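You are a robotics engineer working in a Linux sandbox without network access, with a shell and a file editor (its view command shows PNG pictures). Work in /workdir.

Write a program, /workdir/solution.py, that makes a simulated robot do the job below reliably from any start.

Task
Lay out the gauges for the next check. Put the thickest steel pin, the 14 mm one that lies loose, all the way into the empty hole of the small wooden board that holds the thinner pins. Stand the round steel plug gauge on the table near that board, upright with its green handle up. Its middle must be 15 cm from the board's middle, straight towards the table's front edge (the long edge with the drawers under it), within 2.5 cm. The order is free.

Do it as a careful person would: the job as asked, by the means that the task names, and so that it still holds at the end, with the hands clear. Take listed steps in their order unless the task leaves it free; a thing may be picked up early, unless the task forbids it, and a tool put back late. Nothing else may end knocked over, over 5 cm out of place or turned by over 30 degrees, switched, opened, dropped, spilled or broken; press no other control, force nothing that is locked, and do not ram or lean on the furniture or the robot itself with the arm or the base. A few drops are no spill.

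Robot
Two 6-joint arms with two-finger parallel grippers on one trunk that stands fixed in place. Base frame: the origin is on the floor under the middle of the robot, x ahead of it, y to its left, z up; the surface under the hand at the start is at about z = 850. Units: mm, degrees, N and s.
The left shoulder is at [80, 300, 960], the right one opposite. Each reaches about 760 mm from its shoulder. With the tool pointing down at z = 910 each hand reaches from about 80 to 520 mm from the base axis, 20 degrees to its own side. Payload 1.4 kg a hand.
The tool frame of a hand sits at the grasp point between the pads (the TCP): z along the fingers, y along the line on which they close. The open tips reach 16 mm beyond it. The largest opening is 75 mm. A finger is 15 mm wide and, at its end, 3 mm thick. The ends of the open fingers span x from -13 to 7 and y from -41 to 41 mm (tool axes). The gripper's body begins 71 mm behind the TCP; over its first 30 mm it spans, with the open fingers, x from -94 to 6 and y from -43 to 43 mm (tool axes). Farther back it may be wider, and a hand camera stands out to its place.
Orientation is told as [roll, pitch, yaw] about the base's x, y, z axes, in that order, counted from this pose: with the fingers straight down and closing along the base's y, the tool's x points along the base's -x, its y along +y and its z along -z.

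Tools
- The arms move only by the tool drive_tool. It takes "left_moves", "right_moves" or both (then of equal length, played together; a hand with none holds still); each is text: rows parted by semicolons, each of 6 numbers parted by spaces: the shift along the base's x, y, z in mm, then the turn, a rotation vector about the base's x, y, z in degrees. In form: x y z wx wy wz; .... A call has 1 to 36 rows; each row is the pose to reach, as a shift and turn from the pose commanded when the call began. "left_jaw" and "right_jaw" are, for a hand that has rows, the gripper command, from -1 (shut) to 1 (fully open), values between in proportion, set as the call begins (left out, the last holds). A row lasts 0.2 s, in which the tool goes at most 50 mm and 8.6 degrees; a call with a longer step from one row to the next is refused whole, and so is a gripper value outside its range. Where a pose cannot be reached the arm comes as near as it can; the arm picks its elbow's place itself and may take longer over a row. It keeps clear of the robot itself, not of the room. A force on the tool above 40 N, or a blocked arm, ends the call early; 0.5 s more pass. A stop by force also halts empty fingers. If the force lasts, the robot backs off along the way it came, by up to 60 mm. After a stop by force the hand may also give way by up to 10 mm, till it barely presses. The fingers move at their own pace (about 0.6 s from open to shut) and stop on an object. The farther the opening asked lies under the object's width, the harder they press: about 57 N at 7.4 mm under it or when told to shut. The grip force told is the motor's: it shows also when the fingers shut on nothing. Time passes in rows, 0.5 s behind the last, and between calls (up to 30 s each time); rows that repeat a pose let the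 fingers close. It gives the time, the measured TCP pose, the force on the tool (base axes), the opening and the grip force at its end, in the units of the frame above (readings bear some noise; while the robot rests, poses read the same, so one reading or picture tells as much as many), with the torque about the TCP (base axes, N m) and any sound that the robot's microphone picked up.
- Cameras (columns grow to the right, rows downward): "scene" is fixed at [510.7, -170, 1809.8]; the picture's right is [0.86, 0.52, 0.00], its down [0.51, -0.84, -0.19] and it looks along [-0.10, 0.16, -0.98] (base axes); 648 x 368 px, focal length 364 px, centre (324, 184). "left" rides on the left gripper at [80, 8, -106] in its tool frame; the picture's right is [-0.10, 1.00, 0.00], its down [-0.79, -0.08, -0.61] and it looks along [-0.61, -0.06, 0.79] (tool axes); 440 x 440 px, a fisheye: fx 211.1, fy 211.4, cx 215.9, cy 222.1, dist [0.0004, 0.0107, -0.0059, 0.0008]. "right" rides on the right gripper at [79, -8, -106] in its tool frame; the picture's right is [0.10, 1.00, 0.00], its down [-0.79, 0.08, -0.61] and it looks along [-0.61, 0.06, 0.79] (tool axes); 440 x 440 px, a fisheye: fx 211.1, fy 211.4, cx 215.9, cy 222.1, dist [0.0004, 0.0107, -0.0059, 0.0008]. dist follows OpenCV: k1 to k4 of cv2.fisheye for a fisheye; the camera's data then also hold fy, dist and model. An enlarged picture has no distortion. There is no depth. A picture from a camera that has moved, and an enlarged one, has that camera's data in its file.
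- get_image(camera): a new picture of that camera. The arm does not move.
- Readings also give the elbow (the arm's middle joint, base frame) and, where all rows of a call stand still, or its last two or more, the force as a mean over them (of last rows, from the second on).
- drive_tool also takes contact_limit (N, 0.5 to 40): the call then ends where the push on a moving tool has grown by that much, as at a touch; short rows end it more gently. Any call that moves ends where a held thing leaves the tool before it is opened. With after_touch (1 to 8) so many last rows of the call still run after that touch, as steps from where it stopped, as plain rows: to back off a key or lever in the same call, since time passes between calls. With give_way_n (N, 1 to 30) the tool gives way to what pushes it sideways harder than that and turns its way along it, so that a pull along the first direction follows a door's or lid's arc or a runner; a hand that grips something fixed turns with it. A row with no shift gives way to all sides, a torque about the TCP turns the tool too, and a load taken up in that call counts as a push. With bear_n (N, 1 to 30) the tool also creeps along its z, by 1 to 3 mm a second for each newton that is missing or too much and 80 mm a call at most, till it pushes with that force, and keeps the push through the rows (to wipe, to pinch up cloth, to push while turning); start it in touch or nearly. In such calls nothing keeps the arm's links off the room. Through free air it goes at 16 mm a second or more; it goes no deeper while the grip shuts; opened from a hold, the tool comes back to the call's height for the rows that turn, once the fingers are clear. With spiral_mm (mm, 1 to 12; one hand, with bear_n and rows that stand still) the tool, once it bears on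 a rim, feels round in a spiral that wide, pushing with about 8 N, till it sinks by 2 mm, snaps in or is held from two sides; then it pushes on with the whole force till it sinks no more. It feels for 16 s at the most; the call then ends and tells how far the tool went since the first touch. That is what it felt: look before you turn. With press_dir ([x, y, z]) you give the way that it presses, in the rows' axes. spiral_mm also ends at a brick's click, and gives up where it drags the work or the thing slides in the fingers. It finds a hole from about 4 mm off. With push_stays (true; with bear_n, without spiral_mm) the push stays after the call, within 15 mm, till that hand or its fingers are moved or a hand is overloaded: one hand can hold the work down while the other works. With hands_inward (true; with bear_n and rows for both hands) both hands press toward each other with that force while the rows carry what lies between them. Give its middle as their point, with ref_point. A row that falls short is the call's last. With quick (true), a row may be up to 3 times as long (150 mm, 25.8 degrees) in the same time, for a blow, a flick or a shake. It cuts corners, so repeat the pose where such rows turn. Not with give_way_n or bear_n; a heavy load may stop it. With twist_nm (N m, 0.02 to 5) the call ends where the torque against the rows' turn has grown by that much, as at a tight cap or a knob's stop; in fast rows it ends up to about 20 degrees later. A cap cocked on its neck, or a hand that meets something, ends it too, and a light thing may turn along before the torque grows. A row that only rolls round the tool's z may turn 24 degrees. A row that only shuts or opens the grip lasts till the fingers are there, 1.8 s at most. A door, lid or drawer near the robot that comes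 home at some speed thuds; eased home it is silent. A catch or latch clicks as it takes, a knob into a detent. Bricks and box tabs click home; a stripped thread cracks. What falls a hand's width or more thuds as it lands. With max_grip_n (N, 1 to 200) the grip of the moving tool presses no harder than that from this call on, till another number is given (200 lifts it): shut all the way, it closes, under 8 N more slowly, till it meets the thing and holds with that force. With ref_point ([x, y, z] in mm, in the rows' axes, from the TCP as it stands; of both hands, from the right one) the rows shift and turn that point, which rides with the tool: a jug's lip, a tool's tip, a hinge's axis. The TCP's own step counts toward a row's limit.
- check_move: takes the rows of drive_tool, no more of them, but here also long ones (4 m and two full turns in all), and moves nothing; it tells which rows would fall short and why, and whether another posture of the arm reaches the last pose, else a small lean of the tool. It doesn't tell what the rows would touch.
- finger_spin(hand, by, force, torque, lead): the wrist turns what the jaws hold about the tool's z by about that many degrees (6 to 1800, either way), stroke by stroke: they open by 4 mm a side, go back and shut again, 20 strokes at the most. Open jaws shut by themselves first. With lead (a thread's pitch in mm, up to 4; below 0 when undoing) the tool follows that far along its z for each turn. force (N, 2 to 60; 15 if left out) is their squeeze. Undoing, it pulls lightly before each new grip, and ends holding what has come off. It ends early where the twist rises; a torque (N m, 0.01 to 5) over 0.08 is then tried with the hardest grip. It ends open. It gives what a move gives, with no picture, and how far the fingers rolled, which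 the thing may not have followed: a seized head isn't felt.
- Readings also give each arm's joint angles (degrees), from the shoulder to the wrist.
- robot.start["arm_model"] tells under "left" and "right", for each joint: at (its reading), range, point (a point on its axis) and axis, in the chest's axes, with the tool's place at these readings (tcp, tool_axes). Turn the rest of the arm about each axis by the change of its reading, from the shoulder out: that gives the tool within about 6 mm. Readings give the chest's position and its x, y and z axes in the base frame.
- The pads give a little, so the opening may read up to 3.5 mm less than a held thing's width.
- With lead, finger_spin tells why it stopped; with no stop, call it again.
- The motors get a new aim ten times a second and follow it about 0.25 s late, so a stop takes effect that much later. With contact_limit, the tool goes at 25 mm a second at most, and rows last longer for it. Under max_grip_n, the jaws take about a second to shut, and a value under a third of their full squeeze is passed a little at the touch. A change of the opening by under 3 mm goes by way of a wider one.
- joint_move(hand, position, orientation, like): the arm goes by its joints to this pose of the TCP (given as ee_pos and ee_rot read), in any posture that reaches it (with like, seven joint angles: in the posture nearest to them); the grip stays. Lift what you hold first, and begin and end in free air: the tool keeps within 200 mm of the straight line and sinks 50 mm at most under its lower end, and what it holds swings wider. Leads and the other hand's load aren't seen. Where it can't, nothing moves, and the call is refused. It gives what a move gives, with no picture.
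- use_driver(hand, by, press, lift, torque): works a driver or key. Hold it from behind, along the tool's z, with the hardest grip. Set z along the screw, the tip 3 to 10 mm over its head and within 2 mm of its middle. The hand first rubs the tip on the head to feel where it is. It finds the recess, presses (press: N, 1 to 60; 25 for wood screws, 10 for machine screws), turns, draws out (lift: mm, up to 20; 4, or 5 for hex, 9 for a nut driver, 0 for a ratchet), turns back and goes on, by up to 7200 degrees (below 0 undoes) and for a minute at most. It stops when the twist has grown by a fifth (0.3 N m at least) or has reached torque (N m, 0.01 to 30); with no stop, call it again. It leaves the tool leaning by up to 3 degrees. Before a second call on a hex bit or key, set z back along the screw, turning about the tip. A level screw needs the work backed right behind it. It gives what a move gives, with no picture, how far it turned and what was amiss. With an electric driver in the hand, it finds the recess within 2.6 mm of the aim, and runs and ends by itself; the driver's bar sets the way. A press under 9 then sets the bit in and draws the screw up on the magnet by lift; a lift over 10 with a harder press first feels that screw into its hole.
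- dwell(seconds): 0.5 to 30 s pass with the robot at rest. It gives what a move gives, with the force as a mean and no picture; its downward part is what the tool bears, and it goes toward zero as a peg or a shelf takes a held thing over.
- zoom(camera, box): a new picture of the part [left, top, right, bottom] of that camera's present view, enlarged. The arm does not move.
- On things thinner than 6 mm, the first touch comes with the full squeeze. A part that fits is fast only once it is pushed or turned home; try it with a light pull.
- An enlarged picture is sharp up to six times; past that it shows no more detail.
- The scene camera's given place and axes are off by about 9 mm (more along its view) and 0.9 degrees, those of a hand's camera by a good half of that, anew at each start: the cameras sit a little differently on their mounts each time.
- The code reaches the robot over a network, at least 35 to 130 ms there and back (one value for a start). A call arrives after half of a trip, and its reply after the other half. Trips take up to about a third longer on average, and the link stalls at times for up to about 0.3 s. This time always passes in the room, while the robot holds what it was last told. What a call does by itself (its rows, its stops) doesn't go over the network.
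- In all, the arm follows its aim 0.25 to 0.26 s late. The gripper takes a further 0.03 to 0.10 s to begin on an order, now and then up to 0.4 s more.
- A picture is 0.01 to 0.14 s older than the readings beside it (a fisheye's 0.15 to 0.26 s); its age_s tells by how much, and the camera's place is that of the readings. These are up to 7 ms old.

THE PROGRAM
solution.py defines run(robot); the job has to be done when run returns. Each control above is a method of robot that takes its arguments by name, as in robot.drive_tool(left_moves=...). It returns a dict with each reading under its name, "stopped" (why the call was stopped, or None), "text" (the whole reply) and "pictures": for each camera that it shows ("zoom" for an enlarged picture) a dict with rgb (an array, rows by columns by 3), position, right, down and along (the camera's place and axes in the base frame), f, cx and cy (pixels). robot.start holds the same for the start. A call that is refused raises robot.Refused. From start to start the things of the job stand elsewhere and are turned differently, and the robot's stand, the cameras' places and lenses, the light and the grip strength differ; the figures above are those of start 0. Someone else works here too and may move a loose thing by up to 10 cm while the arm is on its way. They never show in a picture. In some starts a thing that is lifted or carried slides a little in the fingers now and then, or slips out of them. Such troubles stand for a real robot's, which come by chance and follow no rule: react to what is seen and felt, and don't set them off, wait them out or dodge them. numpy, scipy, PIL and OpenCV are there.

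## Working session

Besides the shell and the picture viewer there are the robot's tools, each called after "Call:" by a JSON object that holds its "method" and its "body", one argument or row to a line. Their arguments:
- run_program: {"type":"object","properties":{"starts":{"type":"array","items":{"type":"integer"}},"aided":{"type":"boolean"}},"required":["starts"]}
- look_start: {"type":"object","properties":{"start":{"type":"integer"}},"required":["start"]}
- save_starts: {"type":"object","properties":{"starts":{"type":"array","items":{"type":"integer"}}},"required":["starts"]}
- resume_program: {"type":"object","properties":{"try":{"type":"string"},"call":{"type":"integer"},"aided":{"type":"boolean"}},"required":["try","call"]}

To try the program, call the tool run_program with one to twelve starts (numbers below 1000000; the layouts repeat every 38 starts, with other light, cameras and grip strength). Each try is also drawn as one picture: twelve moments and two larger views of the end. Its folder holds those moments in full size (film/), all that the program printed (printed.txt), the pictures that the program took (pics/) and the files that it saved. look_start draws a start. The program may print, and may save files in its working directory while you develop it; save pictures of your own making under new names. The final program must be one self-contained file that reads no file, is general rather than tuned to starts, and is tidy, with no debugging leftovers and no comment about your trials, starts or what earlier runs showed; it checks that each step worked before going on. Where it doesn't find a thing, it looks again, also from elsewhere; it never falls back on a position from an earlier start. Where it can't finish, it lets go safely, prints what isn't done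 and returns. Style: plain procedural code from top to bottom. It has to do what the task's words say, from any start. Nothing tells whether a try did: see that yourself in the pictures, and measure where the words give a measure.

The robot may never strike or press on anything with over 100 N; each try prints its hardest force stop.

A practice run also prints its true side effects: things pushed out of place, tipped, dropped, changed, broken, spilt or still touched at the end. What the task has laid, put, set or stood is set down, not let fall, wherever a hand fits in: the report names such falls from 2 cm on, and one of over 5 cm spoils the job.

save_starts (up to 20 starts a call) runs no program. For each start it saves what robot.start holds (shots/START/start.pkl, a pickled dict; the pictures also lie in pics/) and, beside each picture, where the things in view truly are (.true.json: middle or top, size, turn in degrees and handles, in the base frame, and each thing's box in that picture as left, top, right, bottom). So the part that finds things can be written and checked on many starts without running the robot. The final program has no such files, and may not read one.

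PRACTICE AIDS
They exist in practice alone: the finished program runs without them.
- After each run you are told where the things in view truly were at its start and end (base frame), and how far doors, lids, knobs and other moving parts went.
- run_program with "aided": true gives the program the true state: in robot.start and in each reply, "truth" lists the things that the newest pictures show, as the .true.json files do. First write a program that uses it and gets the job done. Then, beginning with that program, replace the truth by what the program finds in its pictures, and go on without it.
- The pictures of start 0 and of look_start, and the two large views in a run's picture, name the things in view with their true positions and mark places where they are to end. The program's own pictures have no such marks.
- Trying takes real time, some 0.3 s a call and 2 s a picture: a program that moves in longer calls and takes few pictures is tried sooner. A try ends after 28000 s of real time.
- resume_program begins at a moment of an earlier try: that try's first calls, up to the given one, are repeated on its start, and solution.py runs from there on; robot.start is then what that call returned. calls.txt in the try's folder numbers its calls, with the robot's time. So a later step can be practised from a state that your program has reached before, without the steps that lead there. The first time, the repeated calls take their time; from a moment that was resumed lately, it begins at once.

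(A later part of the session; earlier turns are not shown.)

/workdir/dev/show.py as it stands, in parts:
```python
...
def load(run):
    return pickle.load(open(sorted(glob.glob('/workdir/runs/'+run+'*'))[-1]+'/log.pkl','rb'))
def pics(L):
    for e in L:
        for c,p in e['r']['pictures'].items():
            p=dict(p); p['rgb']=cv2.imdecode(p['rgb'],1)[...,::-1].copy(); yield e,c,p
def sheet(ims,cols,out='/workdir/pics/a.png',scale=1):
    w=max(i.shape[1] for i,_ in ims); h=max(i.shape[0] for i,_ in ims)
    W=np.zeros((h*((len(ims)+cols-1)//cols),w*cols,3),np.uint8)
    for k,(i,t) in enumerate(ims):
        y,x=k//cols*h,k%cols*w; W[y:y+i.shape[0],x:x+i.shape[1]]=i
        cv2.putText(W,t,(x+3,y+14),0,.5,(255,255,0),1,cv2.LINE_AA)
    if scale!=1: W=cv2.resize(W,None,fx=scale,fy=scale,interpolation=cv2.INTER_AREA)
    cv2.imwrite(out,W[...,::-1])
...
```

```bash
cd /workdir; ls; ls runs dev; for s in 1 3 5 9 11 14 22 26; do echo "=== $s"; tail -n 14 runs/012_start$s/notes.txt | cut -c1-260; done
```

```text
dev
pics
runs
shots
solution.py
start0
summ.py
dev:
arm.py
e1.py
e2.py
e3.py
e4.py
e5.py
e6.py
geo.py
kin.py
lib0.py
logwrap.py
look.py
sheet.py
show.py
stiff.py
stiff2.py

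runs:
003_start0
004_start0
005_start0
005_start2
006_start4
007_start4
008_start4
009_start4
010_start4
011_start4
012_start1
012_start11
012_start14
012_start22
012_start26
012_start3
012_start5
012_start9
=== 1
 53    TRUE pin [434.0, 98.0, 885.0] yaw -92.0 tilt 89 
 56 right go [ 480.   80. 1062.] [-1.3  0.8  2.9] [ 0.04 -0.37 -0.11]
 59 left go [472.72  86.71 986.61] [ 0.42  0.51 -4.39] [0.46 0.67 0.75]
 62    TRUE pin [474.0, 81.0, 1018.0] yaw -137.0 tilt 177 
 63 left go [ 478.2   85.1 1010.1] [-0.7  1.5  0.7] [0.05 0.09 0.25]
 66    TRUE pin [480.0, 79.0, 1036.0] yaw -137.0 tilt 177 
 67 12.9
 69 left go [399.65 158.06 995.16] [-0.95  0.06 -7.64] [ 0.38  1.49 -0.65]
 72    TRUE pin [480.0, 79.0, 1036.0] yaw -137.0 tilt 177 
 73 in hand [21.56  1.88  8.48] 12.9
 74    TRUE board [630.0, -20.0, 865.0] yaw -90.0 tilt 0 
 78    TRUE pin [623.0, -80.0, 948.0] yaw -157.0 tilt 178 
 79 right go [632.38 -85.11 949.1 ] [ 1.18 -0.31  3.4 ] [-0.03 -0.55 -0.19]
 84    TRUE pin [626.0, -81.0, 923.0] yaw -157.0 tilt 178 
=== 3
  5    TRUE plug [540.0, -11.0, 912.0] yaw 6.0 tilt 0 
  6    TRUE board [630.0, 80.0, 865.0] yaw -90.0 tilt 0 (old 3)
  7    TRUE pin [435.0, 200.0, 857.0] yaw -90.0 tilt 90 
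 11 right go [ 491.14  -54.72 1027.  ] [0.14 2.28 1.2 ] [-0.11 -0.3   0.14]
 14    TRUE plug [540.0, -11.0, 912.0] yaw 6.0 tilt 0 
 15 right go [509.62 -29.29 979.7 ] [ 0.72 -0.89 -2.1 ] [-0.26 -0.04 -0.66]
 18    TRUE plug [540.0, -11.0, 912.0] yaw 6.0 tilt 0 
 19 right go [540. -11. 952.] [ 0.5 -0.4 -0.3] [-0.1   0.29  0.03]
 22 20.2
 23    TRUE plug [540.0, -9.0, 913.0] yaw 5.0 tilt 0 
 24 STOPPED stopped in row 14 (right hand): the held thing left the tool; the commanded pose is now the measured one
 24 [-20.2  -5.5 -80.4] [-10.72  10.96   1.08] [-3.1, -1.8, -1.4]
 25    TRUE plug [507.0, 16.0, 912.0] yaw 8.0 tilt 0 
 28    TRUE plug [507.0, 16.0, 912.0] yaw 8.0 tilt 0 
=== 5
 47    TRUE pin [298.0, 129.0, 857.0] yaw 77.0 tilt 90 
 51    TRUE pin [298.0, 129.0, 857.0] yaw 77.0 tilt 90 
 52 left go [274.62 134.4  891.  ] [-0.48 -1.   -1.  ] [0.02 0.1  0.  ]
 55    TRUE pin [298.0, 129.0, 857.0] yaw 77.0 tilt 90 
 58 [-1.8, 1.7, 2.8] [273.6 134.6 864.7]
 59 13.1
 60 left go [274.62 134.4  901.  ] [-0.88  2.1  -1.8 ] [ 0.42 -0.4  -0.03]
 61    TRUE pin [300.0, 122.0, 896.0] yaw 82.0 tilt 90 
 64 right go [ 430.  130. 1062.] [-1.3 -0.9  3.4] [ 0.42 -0.13  0.05]
 67 left go [422.38 136.32 986.61] [-0.92 -1.58 -2.09] [ 0.7   0.46 -0.16]
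 70    TRUE pin [416.0, 137.0, 1026.0] yaw 97.0 tilt 4 
 71 left go [437.4 131.  999.6] [3.  0.8 9.6] [-0.45 -1.77  0.28]
 74    TRUE pin [426.0, 130.0, 1026.0] yaw 95.0 tilt 10 
 75 0.0
=== 9
 44    TRUE pin [432.0, 203.0, 888.0] yaw -84.0 tilt 89 
 47 right go [ 480.  180. 1062.] [-0.5  0.3 -2.3] [ 0.37 -0.03  0.26]
 50 left go [471.51 185.09 986.61] [ 0.81  0.89 -4.09] [0.34 0.5  0.56]
 53    TRUE pin [479.0, 182.0, 1011.0] yaw -123.0 tilt 173 
 54 left go [ 471.7  181.8 1016.9] [-0.8 -0.7 -0.1] [-0.2  -0.12  0.05]
 57    TRUE pin [481.0, 180.0, 1036.0] yaw -123.0 tilt 173 
 58 12.9
 60 left go [ 379.17  238.7  1002.16] [-2.03  1.8  -7.14] [ 0.12  1.52 -0.24]
 63    TRUE pin [477.0, 183.0, 1034.0] yaw -122.0 tilt 173 
 64 in hand [25.34  7.29 13.49] 12.9
 65    TRUE board [630.0, 80.0, 865.0] yaw -90.0 tilt 0 
 69    TRUE pin [625.0, 17.0, 956.0] yaw -141.0 tilt 174 
 70 right go [632.64   9.13 954.69] [ 0.94 -0.77  6.29] [-0.25 -0.36  0.1 ]
 75    TRUE pin [626.0, 15.0, 924.0] yaw -141.0 tilt 173 
=== 11
 34    TRUE pin [385.0, 100.0, 857.0] yaw -90.0 tilt 90 
 38    TRUE pin [385.0, 100.0, 857.0] yaw -90.0 tilt 90 
 39 left go [361. 100. 891.] [0.1 0.6 0.3] [ 0.1   0.   -0.19]
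 42    TRUE pin [385.0, 100.0, 857.0] yaw -90.0 tilt 90 
 45 [-1.5, -0.3, 6.2] [360.8 101.  867.6]
 46 13.1
 47 left go [361. 100. 901.] [ 2.9 -2.2  4.4] [-0.9  -1.    0.48]
 48    TRUE pin [382.0, 107.0, 885.0] yaw -93.0 tilt 89 
 51 right go [ 430.   80. 1062.] [2.4 1.2 4. ] [ 0.84 -1.   -0.1 ]
 54 left go [423.09  87.09 986.61] [ 1.69 -1.61 -1.59] [0.01 0.13 0.16]
 57    TRUE pin [436.0, 82.0, 1002.0] yaw -140.0 tilt 178 
 58 left go [ 415.5   86.7 1023.3] [-2.6 -2.5  6.4] [-0.19 -1.13 -0.99]
 61    TRUE pin [433.0, 83.0, 1030.0] yaw -138.0 tilt 178 
 62 0.0
=== 14
 30    TRUE pin [485.0, 200.0, 857.0] yaw -90.0 tilt 90 
 34    TRUE pin [485.0, 200.0, 857.0] yaw -90.0 tilt 90 
 35 left go [461. 200. 891.] [0.3 0.2 0.7] [ 0.1  -0.    0.21]
 38    TRUE pin [485.0, 200.0, 857.0] yaw -90.0 tilt 90 
 41 [0.9, 0.0, 5.2] [460.6 201.3 866.4]
 42 13.1
 43 left go [461. 200. 901.] [0.6 0.7 2.8] [-0.2  -0.7  -0.13]
 44    TRUE pin [486.0, 202.0, 887.0] yaw -93.0 tilt 89 
 47 right go [ 530.  180. 1062.] [ 4.4  5.2 36.1] [ 3.76 -3.59 -0.21]
 50 left go [521.37 184.85 986.61] [ 3.47  3.45 -6.69] [0.25 1.91 2.02]
 53    TRUE pin [528.0, 179.0, 1010.0] yaw -114.0 tilt 168 
 54 left go [ 519.9  182.4 1020.4] [ 2.5 -1.2 20.6] [-0.67 -3.85 -0.43]
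 57    TRUE pin [528.0, 182.0, 1014.0] yaw -112.0 tilt 171 
 58 0.0
=== 22
 39    TRUE pin [400.0, 268.0, 857.0] yaw 176.0 tilt 90 
 43    TRUE pin [400.0, 268.0, 857.0] yaw 176.0 tilt 90 
 44 left go [398.33 244.06 891.  ] [ 4.43 -0.84  1.3 ] [ 0.05 -0.8  -0.31]
 47    TRUE pin [400.0, 268.0, 857.0] yaw 176.0 tilt 90 
 50 [1.9, 0.5, 4.8] [394.7 244.7 865.6]
 51 12.8
 52 left go [398.33 244.06 901.  ] [0.13 0.06 4.4 ] [ 0.2  -0.01  0.2 ]
 53    TRUE pin [400.0, 269.0, 887.0] yaw 173.0 tilt 90 
 57 right go [ 530.  180. 1062.] [ 4.5  3.9 19. ] [ 1.58 -1.81 -0.05]
 60 left go [521.37 184.85 986.61] [-2.43 -5.65 -3.19] [ 0.44  0.67 -1.12]
 63    TRUE pin [530.0, 187.0, 1021.0] yaw 45.0 tilt 178 
 64 left go [ 523.8  183.5 1005.9] [-0.9 -5.1 12.7] [-0.38 -1.99 -1.08]
 67    TRUE pin [532.0, 185.0, 1022.0] yaw 45.0 tilt 177 
 68 0.0
=== 26
 34    TRUE pin [385.0, 150.0, 857.0] yaw -90.0 tilt 90 
 38    TRUE pin [385.0, 150.0, 857.0] yaw -90.0 tilt 90 
 39 left go [361. 150. 891.] [0.8 0.4 0.2] [ 0.1  -0.4   0.21]
 42    TRUE pin [385.0, 150.0, 857.0] yaw -90.0 tilt 90 
 45 [0.6, -0.4, 4.6] [361.3 149.9 865.5]
 46 13.0
 47 left go [361. 150. 901.] [0.4 0.4 2.5] [-0.1  -0.5  -0.21]
 48    TRUE pin [384.0, 145.0, 889.0] yaw -89.0 tilt 89 
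 51 right go [ 430.  130. 1062.] [-2.5  0.9  2. ] [0.16 0.03 0.36]
 54 left go [422.38 136.32 986.61] [ 0.78 -2.08  0.51] [ 0.05 -0.17 -0.37]
 57    TRUE pin [416.0, 132.0, 1024.0] yaw -120.0 tilt 179 
 58 left go [435.6 136.4 999.1] [1.2 1.1 8.6] [-0.37 -1.57  0.37]
 61    TRUE pin [426.0, 129.0, 1028.0] yaw -122.0 tilt 170 
 62 0.0
```

```bash
cd /workdir/dev; cat arm.py; echo ------; cat look.py; echo ------; cat logwrap.py; echo -----; cat show.py
```

```text
import cv2
import numpy as np
from scipy.spatial.transform import Rotation

UP = np.array([0.0, 0.0, 1.0])
TOOL_DOWN = np.diag([-1.0, 1.0, -1.0])
JOINTS = [0, 1, 3, 4, 5, 6]
STIFFNESS = np.array([80.0, 80.0, 80.0, 10.0, 10.0, 10.0])
STICTION = np.radians([0.18, 0.5, 0.5, 0.35, 0.18, 0.18])
STATE = {}


def rotation(vector):
    return cv2.Rodrigues(np.asarray(vector, float))[0]


def turn_between(start, end):
    return Rotation.from_matrix(end @ start.T).as_rotvec()


def attitude(pitch, yaw, roll=0.0):
    return Rotation.from_euler('xyz', [roll, -pitch, yaw], degrees=True).as_matrix() @ TOOL_DOWN


def tool_pose(hand):
    axes = Rotation.from_euler('xyz', STATE[hand + '_ee_rot'], degrees=True).as_matrix() @ TOOL_DOWN
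    return np.array(STATE[hand + '_ee_pos'], float), axes


def forward(hand, joints):
    model = STATE['arm_model'][hand]
    axes, shift = np.array(STATE['chest axes'], float).T, np.array(STATE['chest position'], float)
    lines = []
    for angle, index in zip(joints, JOINTS):
        axis, point = np.array(model['axis'][index]), np.array(model['point'][index])
        lines.append((axes @ axis, axes @ point + shift))
        turn = rotation(axis / np.linalg.norm(axis) * (angle - np.radians(model['at'][index])))
        shift = shift + axes @ (point - turn @ point)
        axes = axes @ turn
    place = axes @ np.array(model['tcp']) + shift
    directions, points = np.array(lines).transpose(1, 0, 2)
    jacobian = np.vstack([np.cross(directions, place - points).T, directions.T])
    return place, axes @ np.array(model['tool_axes']).T, jacobian


def inverse(hand, place, axes, joints):
    low, high = np.radians(np.array(STATE['arm_model'][hand]['range'])[JOINTS]).T
    low[2] = max(low[2], np.radians(16))
    weight = np.array([1, 1, 1, 200, 200, 200.0])
    for _ in range(40):
        now, now_axes, jacobian = forward(hand, joints)
        miss = weight * np.r_[place - now, turn_between(now_axes, axes)]
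        if np.linalg.norm(miss) < 0.02:
            break
        scaled = weight[:, None] * jacobian
        step = np.linalg.solve(scaled.T @ scaled + 25 * np.eye(6), scaled.T @ miss)
        joints = np.clip(joints + step * min(1, 0.4 / np.abs(step).max()), low, high)
    return joints, np.linalg.norm(miss)


def joints_now(hand):
    return inverse(hand, *tool_pose(hand), np.radians(np.array(STATE[hand + '_joint angles'])[JOINTS]))[0]


def sag(hand, joints, load):
    return forward(hand, joints)[2][2] * 0.001 * load / STIFFNESS


def send(robot, hand, rows, **options):
    options[hand + '_moves'] = '; '.join(' '.join('%.2f' % value for value in row) for row in rows)
    reply = robot.drive_tool(**options)
    STATE.update(reply)
    return reply['stopped'] or ('out of reach' if 'out of reach' in reply['text'] else None)


def move(robot, hand, path, speed=25.0, **options):
    """Follow (place, axes) or (place, axes, load) stations; the aim leads by the joints' sag and friction."""
    joints, lead = joints_now(hand), STATE[hand + ' lead']
    stations = [tool_pose(hand) + (STATE[hand + ' load'],)]
    for place, axes, *load in path:
        stations.append((np.array(place, float), axes, load[0] if load else stations[-1][2]))
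    spans = [max(np.linalg.norm(b[0] - a[0]) / speed + abs(b[2] - a[2]) / 2.5,
                 np.linalg.norm(turn_between(a[1], b[1])) / np.radians(5.5), 1e-3) for a, b in zip(stations, stations[1:])]
    marks = np.r_[0, np.cumsum(spans)]
    count = int(np.ceil(max(marks[-1] * 1.25, 4)))
    share = np.arange(1, count + 1) / count
    aims = [forward(hand, joints + sag(hand, joints, stations[0][2]) + lead)[:2]]
    for mark in marks[-1] * np.minimum(0.6 * share + 0.2 * (1 - np.cos(np.pi * share)), 1):
        leg = np.searchsorted(marks, mark) - 1
        part = (mark - marks[leg]) / spans[leg]
        (a, a_axes, a_load), (b, b_axes, b_load) = stations[leg:leg + 2]
        following, _ = inverse(hand, a + part * (b - a), rotation(part * turn_between(a_axes, b_axes)) @ a_axes, joints)
        lead = np.clip(lead + 8 * (following - joints), -STICTION, STICTION)
        joints = following
        place, axes, _ = forward(hand, joints + sag(hand, joints, a_load + part * (b_load - a_load)) + lead)
        last, last_axes = aims[-1]
        turn = turn_between(last_axes, axes)
        pieces = int(max(np.linalg.norm(place - last) / 48, np.linalg.norm(turn) / np.radians(8.2))) + 1
        aims += [(last + k * (place - last), rotation(k * turn) @ last_axes) for k in np.arange(1, pieces + 1) / pieces]
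    stopped = None
    for first in range(0, len(aims) - 1, 36):
        origin, origin_axes = aims[first]
        rows = [np.r_[place - origin, np.degrees(turn_between(origin_axes, axes))] for place, axes in aims[first + 1:first + 37]]
        stopped = send(robot, hand, rows, **options)
        if stopped:
            break
    STATE[hand + ' load'] = 0.0 if stopped else stations[-1][2]
    STATE[hand + ' lead'] = np.zeros(6) if stopped else np.clip(lead + joints - joints_now(hand), -STICTION, STICTION)
    return stopped


def miss(hand, place, axes):
    now, now_axes = tool_pose(hand)
    return place - now, np.degrees(turn_between(now_axes, axes))


def settle(robot, hand, place, axes, within=1.5, tries=4):
    for _ in range(tries):
        shift, turn = miss(hand, place, axes)
        if np.linalg.norm(shift) < within and np.linalg.norm(turn) < 1.0:
            break
        if move(robot, hand, [(place, axes)], speed=8):
            break


def set_jaws(robot, hand, opening, **options):
    options[hand + '_jaw'] = max(-1.0, min(1.0, opening / 37.5 - 1))
    send(robot, hand, np.zeros((1, 6)), **options)
    return STATE[hand + '_finger_gap']


def bearing(hand, place):
    base = STATE['arm_model'][hand]['point'][0]
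    return np.degrees(np.arctan2(place[1] - base[1], place[0] - base[0]))


def begin(robot):
    STATE.clear()
    STATE.update(robot.start)
    for hand in ('left', 'right'):
        STATE[hand + ' load'], STATE[hand + ' lead'] = 0.0, np.zeros(6)

------

def project(camera, points):
    offset = np.asarray(points, float) - camera['position']
    depth = np.maximum(offset @ camera['along'], 1e-3)
    return np.stack([camera['cx'] + camera['f'] * (offset @ camera['right']) / depth,
                     camera['cy'] + camera['f'] * (offset @ camera['down']) / depth], -1)


def hand_camera(hand):
    start = STATE['first'][hand]
    place, axes = tool_pose(hand)
    return {k: (place + axes @ v if k == 'position' else axes @ v) for k, v in start.items()}


def zoom_on(robot, name, points, margin):
    lens = STATE['lens'][name]
    if name == 'scene':
        pixels = project(lens, points)
        pad = margin * lens['f'] / np.linalg.norm(np.mean(points, 0) - lens['position'])
    else:
        cam = hand_camera(name)
        offset = np.asarray(points, float) - cam['position']
        x, y, z = offset @ cam['right'], offset @ cam['down'], offset @ cam['along']
        angle = np.arctan2(np.hypot(x, y), z)
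        pixels = np.c_[x, y] * (lens['f'] * angle / np.hypot(x, y))[:, None] + [lens['cx'], lens['cy']]
        pad = margin * lens['f'] / np.linalg.norm(offset.mean(0))
    size = np.array(lens['rgb'].shape[1::-1])
    low, high = np.clip(pixels.min(0) - pad, 0, size - 20), np.clip(pixels.max(0) + pad, 20, size)
    return robot.zoom(camera=name, box=[int(v) for v in np.r_[low, high]])['pictures']['zoom']


def begin_cameras(robot):
    STATE['lens'] = robot.start['pictures']
    STATE['first'] = {}
    for hand in ('left', 'right'):
        place, axes = tool_pose(hand)
        lens = STATE['lens'][hand]
        STATE['first'][hand] = {k: axes.T @ (lens[k] - place if k == 'position' else lens[k]) for k in ('position', 'right', 'down', 'along')}

------


# ---- development logging ----
import pickle as _pk, sys as _sys, time as _time
_NOTES = []
def dbg(*a):
    _NOTES.append('%3d ' % LOG.n + ' '.join(str(np.round(x, 2)) if isinstance(x, (float, np.floating, np.ndarray)) else str(x) for x in a))
class _Log:
    def __init__(s, robot):
        s._r = robot; s.start = robot.start; s.Refused = robot.Refused; s.log = []; s.n = 0; s.truth = {}
        s._add('start', {}, robot.start)
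    def _add(s, name, kw, r):
        f = _sys._getframe(2); st = []
        while f and len(st) < 8:
            st.append(f.f_code.co_name); f = f.f_back
        e = {k: v for k, v in r.items() if k not in ('pictures',)}
        e['pictures'] = {c: {a: (b if a != 'rgb' else cv2.imencode('.png', b[..., ::-1])[1]) for a, b in p.items()} for c, p in r.get('pictures', {}).items()}
        s.log.append(dict(n=s.n, name=name, kw=kw, r=e, stack=st, tag=globals().get('TAG')))
        for t in r.get('truth') or []: s.truth[t['name'], str(t.get('size'))] = dict(t, n=s.n)
        for l in r['text'].split('\n'):
            if 'out of reach' in l: dbg('REACH', l)
        if r.get('stopped') and name != 'start': dbg('STOPPED', r['stopped'])
    def __getattr__(s, name):
        fn = getattr(s._r, name)
        def call(**kw):
            s.n += 1
            r = fn(**kw); s._add(name, kw, r); return r
        return call
def thing(name, size=None):
    for t in LOG.truth.values():
        if t['name'] == name and (size is None or t['size'][0] == size): return t
def tr(*names):
    for n in names or ('pin',):
        t = {'pin': thing('pin gauge', 14), 'plug': thing('plug gauge'), 'board': thing('pin gauge block')}[n]
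        if t: dbg('   TRUE', n, t['centre'], 'yaw', t['yaw'], 'tilt', t['tilt'], '' if t['n'] == LOG.n else '(old %d)' % t['n'])
_run = run
def run(robot):
    np.set_printoptions(precision=2, suppress=True, linewidth=200)
    L = _Log(robot); globals()['LOG'] = L; del _NOTES[:]
    try:
        _run(L)
    except Exception:
        import traceback
        _NOTES.append(traceback.format_exc()); raise
    finally:
        _pk.dump(L.log, open('log.pkl', 'wb')); open('notes.txt', 'w').write('\n'.join(_NOTES) + '\n')
-----
import sys,pickle,cv2,numpy as np,glob
def load(run):
    return pickle.load(open(sorted(glob.glob('/workdir/runs/'+run+'*'))[-1]+'/log.pkl','rb'))
def pics(L):
    for e in L:
        for c,p in e['r']['pictures'].items():
            p=dict(p); p['rgb']=cv2.imdecode(p['rgb'],1)[...,::-1].copy(); yield e,c,p
def sheet(ims,cols,out='/workdir/pics/a.png',scale=1):
    w=max(i.shape[1] for i,_ in ims); h=max(i.shape[0] for i,_ in ims)
    W=np.zeros((h*((len(ims)+cols-1)//cols),w*cols,3),np.uint8)
    for k,(i,t) in enumerate(ims):
        y,x=k//cols*h,k%cols*w; W[y:y+i.shape[0],x:x+i.shape[1]]=i
        cv2.putText(W,t,(x+3,y+14),0,.5,(255,255,0),1,cv2.LINE_AA)
    if scale!=1: W=cv2.resize(W,None,fx=scale,fy=scale,interpolation=cv2.INTER_AREA)
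    cv2.imwrite(out,W[...,::-1])
if __name__=='__main__':
    L=load(sys.argv[1]); cols=int(sys.argv[2]); sel=sys.argv[3]
    ims=[(p['rgb'],'%d %s'%(e['n'],e['kw'].get('camera',c))) for e,c,p in pics(L) if eval(sel,dict(n=e['n'],cam=e['kw'].get('camera',c),name=e['name'],tag=e['tag'],stack=e['stack']))]
    sheet(ims,cols,scale=float(sys.argv[4]) if len(sys.argv)>4 else 1); print(len(ims))
```

```bash
cd /workdir/dev; cat e6.py; echo ------; cat geo.py; echo -----; cat kin.py
```

```text
def go(robot,h,P,R,load=None,**kw):
    P=np.array(P,float)
    s=move(robot,h,[(P,R) if load is None else (P,R,load)],**kw); dbg(h,'go',P,*miss(h,P,R)); return s
def true(robot,n='pin'):
    tg=globals().get('TAG'); tag('truth'); robot.get_image(camera='scene'); tr(n); tag(tg)
    t={'pin':thing('pin gauge',14),'plug':thing('plug gauge'),'board':thing('pin gauge block')}[n]
    return np.array(t['centre']),t
def tag(t): globals()['TAG']=t
def rest(robot): STATE.update(robot.dwell(seconds=0.5))
def run(robot):
    begin(robot); begin_cameras(robot); rng=np.random.default_rng(int(abs(STATE['left_ee_pos'][0]*10+STATE['right_ee_pos'][1]*100)))
    tag('cal')
    for h in ('left','right'):
        p,R=tool_pose(h); zoom_on(robot,h,[p+R@[5,y,z] for y in(-45,45) for z in (16,-20)],14)
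    for h,s in [('left',1),('right',-1)]:
        p,R=tool_pose(h); move(robot,h,[(p+[0,0,120],R),((300,s*370,1090),attitude(35,s*15))])
    plug,_=true(robot,'plug'); board,_=true(robot,'board'); pin,_=true(robot)
    for n,P,m in [('sboard',board,125),('splug',plug,95),('spin',pin,75)]:
        tag(n); zoom_on(robot,'scene',[P+rng.normal(size=3)*[10,10,0]],m)
    h='right'
    for k in range(3):
        G=np.array([plug[0],plug[1],952.]); R=attitude(52,bearing(h,G)); d=R[:,2]*[1,1,0]; d/=np.linalg.norm(d); e=rng.normal(size=3)*[10,10,0]
        go(robot,h,G-70*d+[0,0,75]+e,R); tag('plug1'); rest(robot)
        zoom_on(robot,h,[G+e-[0,0,102],G+e+[0,0,23]],60)
        p2,_=true(robot,'plug')
        if np.linalg.norm(p2-plug)<5:
            go(robot,h,G-45*R[:,2],R); tag('plug2'); rest(robot); zoom_on(robot,h,[G-[0,0,102],G+[0,0,23]],42)
            p2,_=true(robot,'plug')
            if np.linalg.norm(p2-plug)<5: break
            dbg('moved late'); go(robot,h,G-70*d+[0,0,75],R)
        plug=p2
    go(robot,h,G,R,speed=12); tag('plug3'); rest(robot); zoom_on(robot,h,[G-[0,0,102],G+[0,0,23]],36)
    dbg(set_jaws(robot,h,0)); true(robot,'plug')
    if STATE['right_finger_gap']<15: return
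    G2=np.array([board[0]-150,board[1],952.]); R2=attitude(52,bearing(h,G2)); M=np.array([G2[0],min(G[1]+40,G2[1]-40),974])
    s=move(robot,h,[(G+[0,0,5],R,9.5),(G+[0,0,22],R),(M,attitude(52,bearing(h,M))),(G2+[0,0,22],R2)],speed=20); dbg(*miss(h,G2+[0,0,22],R2),STATE['right_ft_force']); true(robot,'plug')
    if not s: move(robot,h,[(G2,R2),(G2,R2,0)],speed=10); dbg(*miss(h,G2,R2))
    set_jaws(robot,h,75); p,R=tool_pose(h)
    move(robot,h,[(p-70*R[:,2],R),((330,-250,1080),attitude(50,10))]); plug,_=true(robot,'plug')
    if s: return
    h='left'
    H=np.array([board[0]-150,board[1]+100,1062.]); RL=attitude(98,bearing(h,H)-15); RR=attitude(64,bearing('right',H))
    for k in range(4):
        pin,t=true(robot); yaw=(t['yaw']+180)%180-90
        if np.linalg.norm((pin-plug)[:2])<110: return
        R=attitude(8,yaw); u=np.array([np.cos(np.radians(yaw)),np.sin(np.radians(yaw)),0]); G=pin-24*u; G[2]=866; e=rng.normal(size=3)*[10,10,0]
        move(robot,h,[(G+e+[0,0,70],R,0)],left_jaw=0.0); tag('pin1'); rest(robot); zoom_on(robot,h,[pin+e-35*u,pin+e+35*u],45)
        if np.linalg.norm(true(robot)[0]-pin)>4: continue
        go(robot,h,G+[0,0,25],R); tag('pin2'); rest(robot); zoom_on(robot,h,[pin-35*u,pin+35*u],20)
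        if np.linalg.norm(true(robot)[0]-pin)>4: dbg('moved late'); continue
        move(robot,h,[(G,R),(G,R,-2)],speed=8); tag('pin3'); rest(robot); zoom_on(robot,h,[pin-35*u,pin+35*u],18); dbg(STATE[h+'_ft_force'],tool_pose(h)[0])
        dbg(set_jaws(robot,h,0)); go(robot,h,G+[0,0,35],R,speed=10,load=.83); true(robot)
        if STATE[h+'_finger_gap']<10: continue
        tag('pin4'); zoom_on(robot,h,[pin-35*u+[0,0,35],pin+35*u+[0,0,35]],18)
        L=H-[0,0,49+25]-10*RL[:,2]
        if not move(robot,h,[(G+[-10,30,110],attitude(30,0)),(L-110*RL[:,2]+[0,0,20],RL)]) and STATE[h+'_finger_gap']>10: break
    else: return
    if go(robot,'right',H,RR,right_jaw=0.05): return
    box=[H+[0,0,12],H-[0,0,75]]
    tag('hand0'); rest(robot); zoom_on(robot,'right',box,10)
    if go(robot,h,L,RL): return
    tag('hand1'); rest(robot); zoom_on(robot,'right',box,10); pin,t=true(robot)
    if np.linalg.norm(pin-H+[0,0,50])>25: return
    L=tool_pose(h)[0]+H-[0,0,25]-pin
    if go(robot,h,L,RL,speed=8): return
    tag('hand2'); rest(robot); zoom_on(robot,'right',box,10); true(robot)
    h='right'; dbg(set_jaws(robot,h,0))
    if STATE['right_finger_gap']<10: return
    set_jaws(robot,'left',36); STATE['left load']=0
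    p,r=tool_pose('left'); go(robot,'left',p-110*r[:,2],r)
    tag('hand3'); rest(robot); zoom_on(robot,'right',box,10); pin,t=true(robot)
    move(robot,'left',[((300,370,1090),attitude(35,15))])
    p,r=tool_pose(h); dbg('in hand',r.T@(pin-p),STATE['right_finger_gap'])
    if STATE['right_finger_gap']<10: return
    board,_=true(robot,'board'); hole=np.array([board[0],board[1]-64,880.])
    R=attitude(64,bearing(h,hole)); off=-R@(r.T@(pin-p)); G=hole+[0,0,35]+off
    if move(robot,h,[((G[0],G[1],1050),R,.83),(G+[0,0,35],R)]): return
    tag('hole1'); rest(robot); zoom_on(robot,'right',[hole+[0,0,45],hole+[-25,-21,-30],hole+[0,100,-30]],22); true(robot)
    if go(robot,h,G+[0,0,11],R,speed=8): return
    tag('hole2'); rest(robot); zoom_on(robot,'right',[hole+[0,0,45],hole+[-25,-21,-30],hole+[0,100,-30]],12)
    tag('hole3'); zoom_on(robot,'right',[hole-[0,0,5],hole+[0,0,80]],8)
    tag('hole4'); zoom_on(robot,'right',[hole,hole+[0,0,20]],14); true(robot)
------
from show import *
import json
from scipy.spatial.transform import Rotation
np.set_printoptions(precision=1,suppress=True,linewidth=200)
D=np.diag([-1.,1,-1])
def plane_view(p,o,ex,ey,xr,yr,s):
    xs=np.arange(*xr,1/s); ys=np.arange(*yr,1/s)
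    P=o+xs[None,:,None]*ex+ys[:,None,None]*ey-p['position']
    d=P@np.array(p['along']); u=p['cx']+p['f']*(P@np.array(p['right']))/d; v=p['cy']+p['f']*(P@np.array(p['down']))/d
    im=cv2.remap(p['rgb'],u.astype('f4')-.5,v.astype('f4')-.5,1)
    im=(255*(im/255.)**.6).astype('u1')
    for x in range(int(np.ceil(xr[0]/10))*10,int(xr[1]),10):
        k=int((x-xr[0])*s); im[::4,k]=(255,0,0); cv2.putText(im,str(x),(k,im.shape[0]-3),0,.3,(255,255,0))
    for y in range(int(np.ceil(yr[0]/10))*10,int(yr[1]),10):
        k=int((y-yr[0])*s); im[k,::4]=(255,0,0); cv2.putText(im,str(y),(0,k),0,.3,(255,255,0))
    return im
if __name__=='__main__':
    ims=[]
    for f,P,r in [('008',[396.5,-300,939.1],[-.4,.9,.6]),('005',[392,300.3,946.4],[.3,1.7,-.5])]:
        p=json.load(open(f'/workdir/runs/003_start0/pics/{f}_zoom.json')); p['rgb']=cv2.imread(f'/workdir/runs/003_start0/pics/{f}_zoom.png')[...,::-1].copy()
        R=Rotation.from_euler('xyz',r,degrees=True).as_matrix()@D
        ims.append((plane_view(p,np.array(P)+6*R[:,0],R[:,1],R[:,2],(-55,55),(-80,30),5),f))
    L=load('011'); last={}
    for e,c,p in pics(L):
        if e['n']==41:
            r=L[39]['r']; R=Rotation.from_euler('xyz',r['left_ee_rot'],degrees=True).as_matrix()@D
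            ims.append((plane_view(p,np.array(r['left_ee_pos'])-9*R[:,1],R[:,2],R[:,0],(-80,30),(-80,30),5),'side'))
    sheet(ims,3)
-----
import pickle, numpy as np
from scipy.spatial.transform import Rotation as Rot
from scipy.optimize import least_squares
d=pickle.load(open('/workdir/shots/0/start.pkl','rb'))
M=d['arm_model']; CH=np.array([0,0,960.])
IDX=[0,1,3,4,5,6]
def fk(hand,q,links=False):
    m=M[hand]; R=np.eye(3); t=np.zeros(3); pts=[]
    for k,i in enumerate(IDX):
        p=np.array(m['point'][i]); a=np.array(m['axis'][i]); a=a/np.linalg.norm(a)
        pts.append(R@p+t+CH)
        Ri=Rot.from_rotvec(a*np.radians(q[k]-m['at'][i])).as_matrix()
        t=R@(p-Ri@p)+t; R=R@Ri
    P=R@np.array(m['tcp'])+t+CH; A=R@np.array(m['tool_axes']).T
    return (P,A,pts) if links else (P,A)
DOWN=np.diag([-1.,1,-1])
def ori(a,yaw,roll=0):
    return Rot.from_euler('xyz',[roll,-a,yaw],degrees=True).as_matrix()@DOWN
def ik(hand,P,A,q0=None):
    m=M[hand]; lo=np.array([m['range'][i][0] for i in IDX]); hi=np.array([m['range'][i][1] for i in IDX])
    if q0 is None: q0=np.array([m['at'][i] for i in IDX])
    def f(q):
        p,a=fk(hand,q); return np.r_[p-P,200*Rot.from_matrix(a@A.T).as_rotvec()]
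    r=least_squares(f,np.clip(q0,lo+.1,hi-.1),bounds=(lo,hi))
    return r.x,np.linalg.norm(r.fun)
if __name__=='__main__':
    np.set_printoptions(precision=0,suppress=True)
    print('right insertion')
    for P in [(580,-84),(630,-34),(680,16),(680,-84),(760,60)]:
        for a in [50,55,60,65,70]:
            yaw=np.degrees(np.arctan2(P[1]+300,P[0]-60))
            for z in [918,955]:
                q,e=ik('right',np.array([*P,z]),ori(a,yaw)); print(P,a,z,round(yaw),q,round(e,1),end=' | ')
            print()
    print('left pick')
    for P in [(385,100),(385,200),(435,150),(485,100),(485,200),(560,50),(585,150)]:
        for g in [-20,-10,0,10,20,30]:
            q,e=ik('left',np.array([P[0]-20,P[1],865]),ori(g,0)); print(P,g,q,round(e,1),end=' | ')
            q,e=ik('left',np.array([P[0]-20,P[1],925]),ori(g,0)); print(q,round(e,1))
    print('plug')
    for P in [(404,-199),(425,-263),(350,-250),(441,-35),(658,-86),(530,80),(430,-20)]:
        for a in [30,45,55,65]:
            yaw=np.degrees(np.arctan2(P[1]+300,P[0]-60))
            q,e=ik('right',np.array([*P,950]),ori(a,yaw)); print(P,a,q,round(e,1),end=' | ')
        print()
```

View /workdir/start0/pics/000_scene.png

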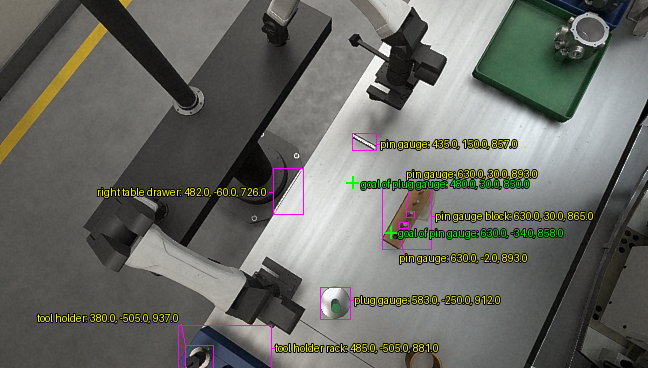

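```bash
cd /workdir; python3 dev/show.py 012_start1/ 4 "tag in ('pin1','pin2','pin3','pin4','hand0','hand1','hand2','hand3','hole1','hole2','hole3','hole4') and name=='zoom'" 2>&1 | tail -1; python3 - <<'E'
import sys; sys.path.insert(0,'dev')
from show import *
L=pickle.load(open('runs/012_start1/log.pkl','rb'))
ims=[(p['rgb'],'%d %s'%(e['n'],e['tag'])) for e,c,p in pics(L) if e['name']=='zoom' and e['tag'] in ('pin1','pin2','pin3','pin4','hand0','hand1','hand2','hand3','hole1','hole2','hole3','hole4')]
print(len(ims)); sheet(ims[-12:],4)
E
cat runs/012_start11/notes.txt | cut -c1-200 | head -30
```

```text
NotADirectoryError: [Errno 20] Not a directory: '/workdir/runs/012_start1/solution.py/log.pkl'
12
  5    TRUE plug [447.0, -268.0, 912.0] yaw -97.0 tilt 0 
  6    TRUE board [580.0, -20.0, 865.0] yaw -90.0 tilt 0 (old 3)
  7    TRUE pin [385.0, 100.0, 857.0] yaw -90.0 tilt 90 
 11 right go [ 379.35 -273.36 1027.  ] [0.75 0.54 2.  ] [-0.17 -0.21  0.59]
 14    TRUE plug [429.0, -315.0, 912.0] yaw -93.0 tilt 0 
 15 right go [ 359.43 -307.22 1027.  ] [-0.07 -1.42  0.3 ] [ 0.13  0.2  -0.87]
 18    TRUE plug [429.0, -315.0, 912.0] yaw -93.0 tilt 0 
 19 right go [ 393.57 -313.56  979.7 ] [0.17 1.94 2.1 ] [-0.02 -0.4   0.17]
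 22    TRUE plug [429.0, -315.0, 912.0] yaw -93.0 tilt 0 
 23 right go [ 429. -315.  952.] [0.1 0.2 0.6] [-0.27 -0.39  0.36]
 26 20.8
 27    TRUE plug [429.0, -315.0, 912.0] yaw -93.0 tilt 0 
 28 [ -6.3  -3.3 -12.3] [-1.75  2.44  0.9 ] [-5.0, -5.0, -11.0]
 29    TRUE plug [440.0, -44.0, 940.0] yaw -54.0 tilt 2 
 30 [ 1.3 -1.7  1.3] [ 0.07 -0.7  -0.75]
 33    TRUE plug [434.0, -47.0, 912.0] yaw -53.0 tilt 0 
 34    TRUE pin [385.0, 100.0, 857.0] yaw -90.0 tilt 90 
 38    TRUE pin [385.0, 100.0, 857.0] yaw -90.0 tilt 90 
 39 left go [361. 100. 891.] [0.1 0.6 0.3] [ 0.1   0.   -0.19]
 42    TRUE pin [385.0, 100.0, 857.0] yaw -90.0 tilt 90 
 45 [-1.5, -0.3, 6.2] [360.8 101.  867.6]
 46 13.1
 47 left go [361. 100. 901.] [ 2.9 -2.2  4.4] [-0.9  -1.    0.48]
 48    TRUE pin [382.0, 107.0, 885.0] yaw -93.0 tilt 89 
 51 right go [ 430.   80. 1062.] [2.4 1.2 4. ] [ 0.84 -1.   -0.1 ]
 54 left go [423.09  87.09 986.61] [ 1.69 -1.61 -1.59] [0.01 0.13 0.16]
 57    TRUE pin [436.0, 82.0, 1002.0] yaw -140.0 tilt 178 
 58 left go [ 415.5   86.7 1023.3] [-2.6 -2.5  6.4] [-0.19 -1.13 -0.99]
 61    TRUE pin [433.0, 83.0, 1030.0] yaw -138.0 tilt 178 
 62 0.0
```

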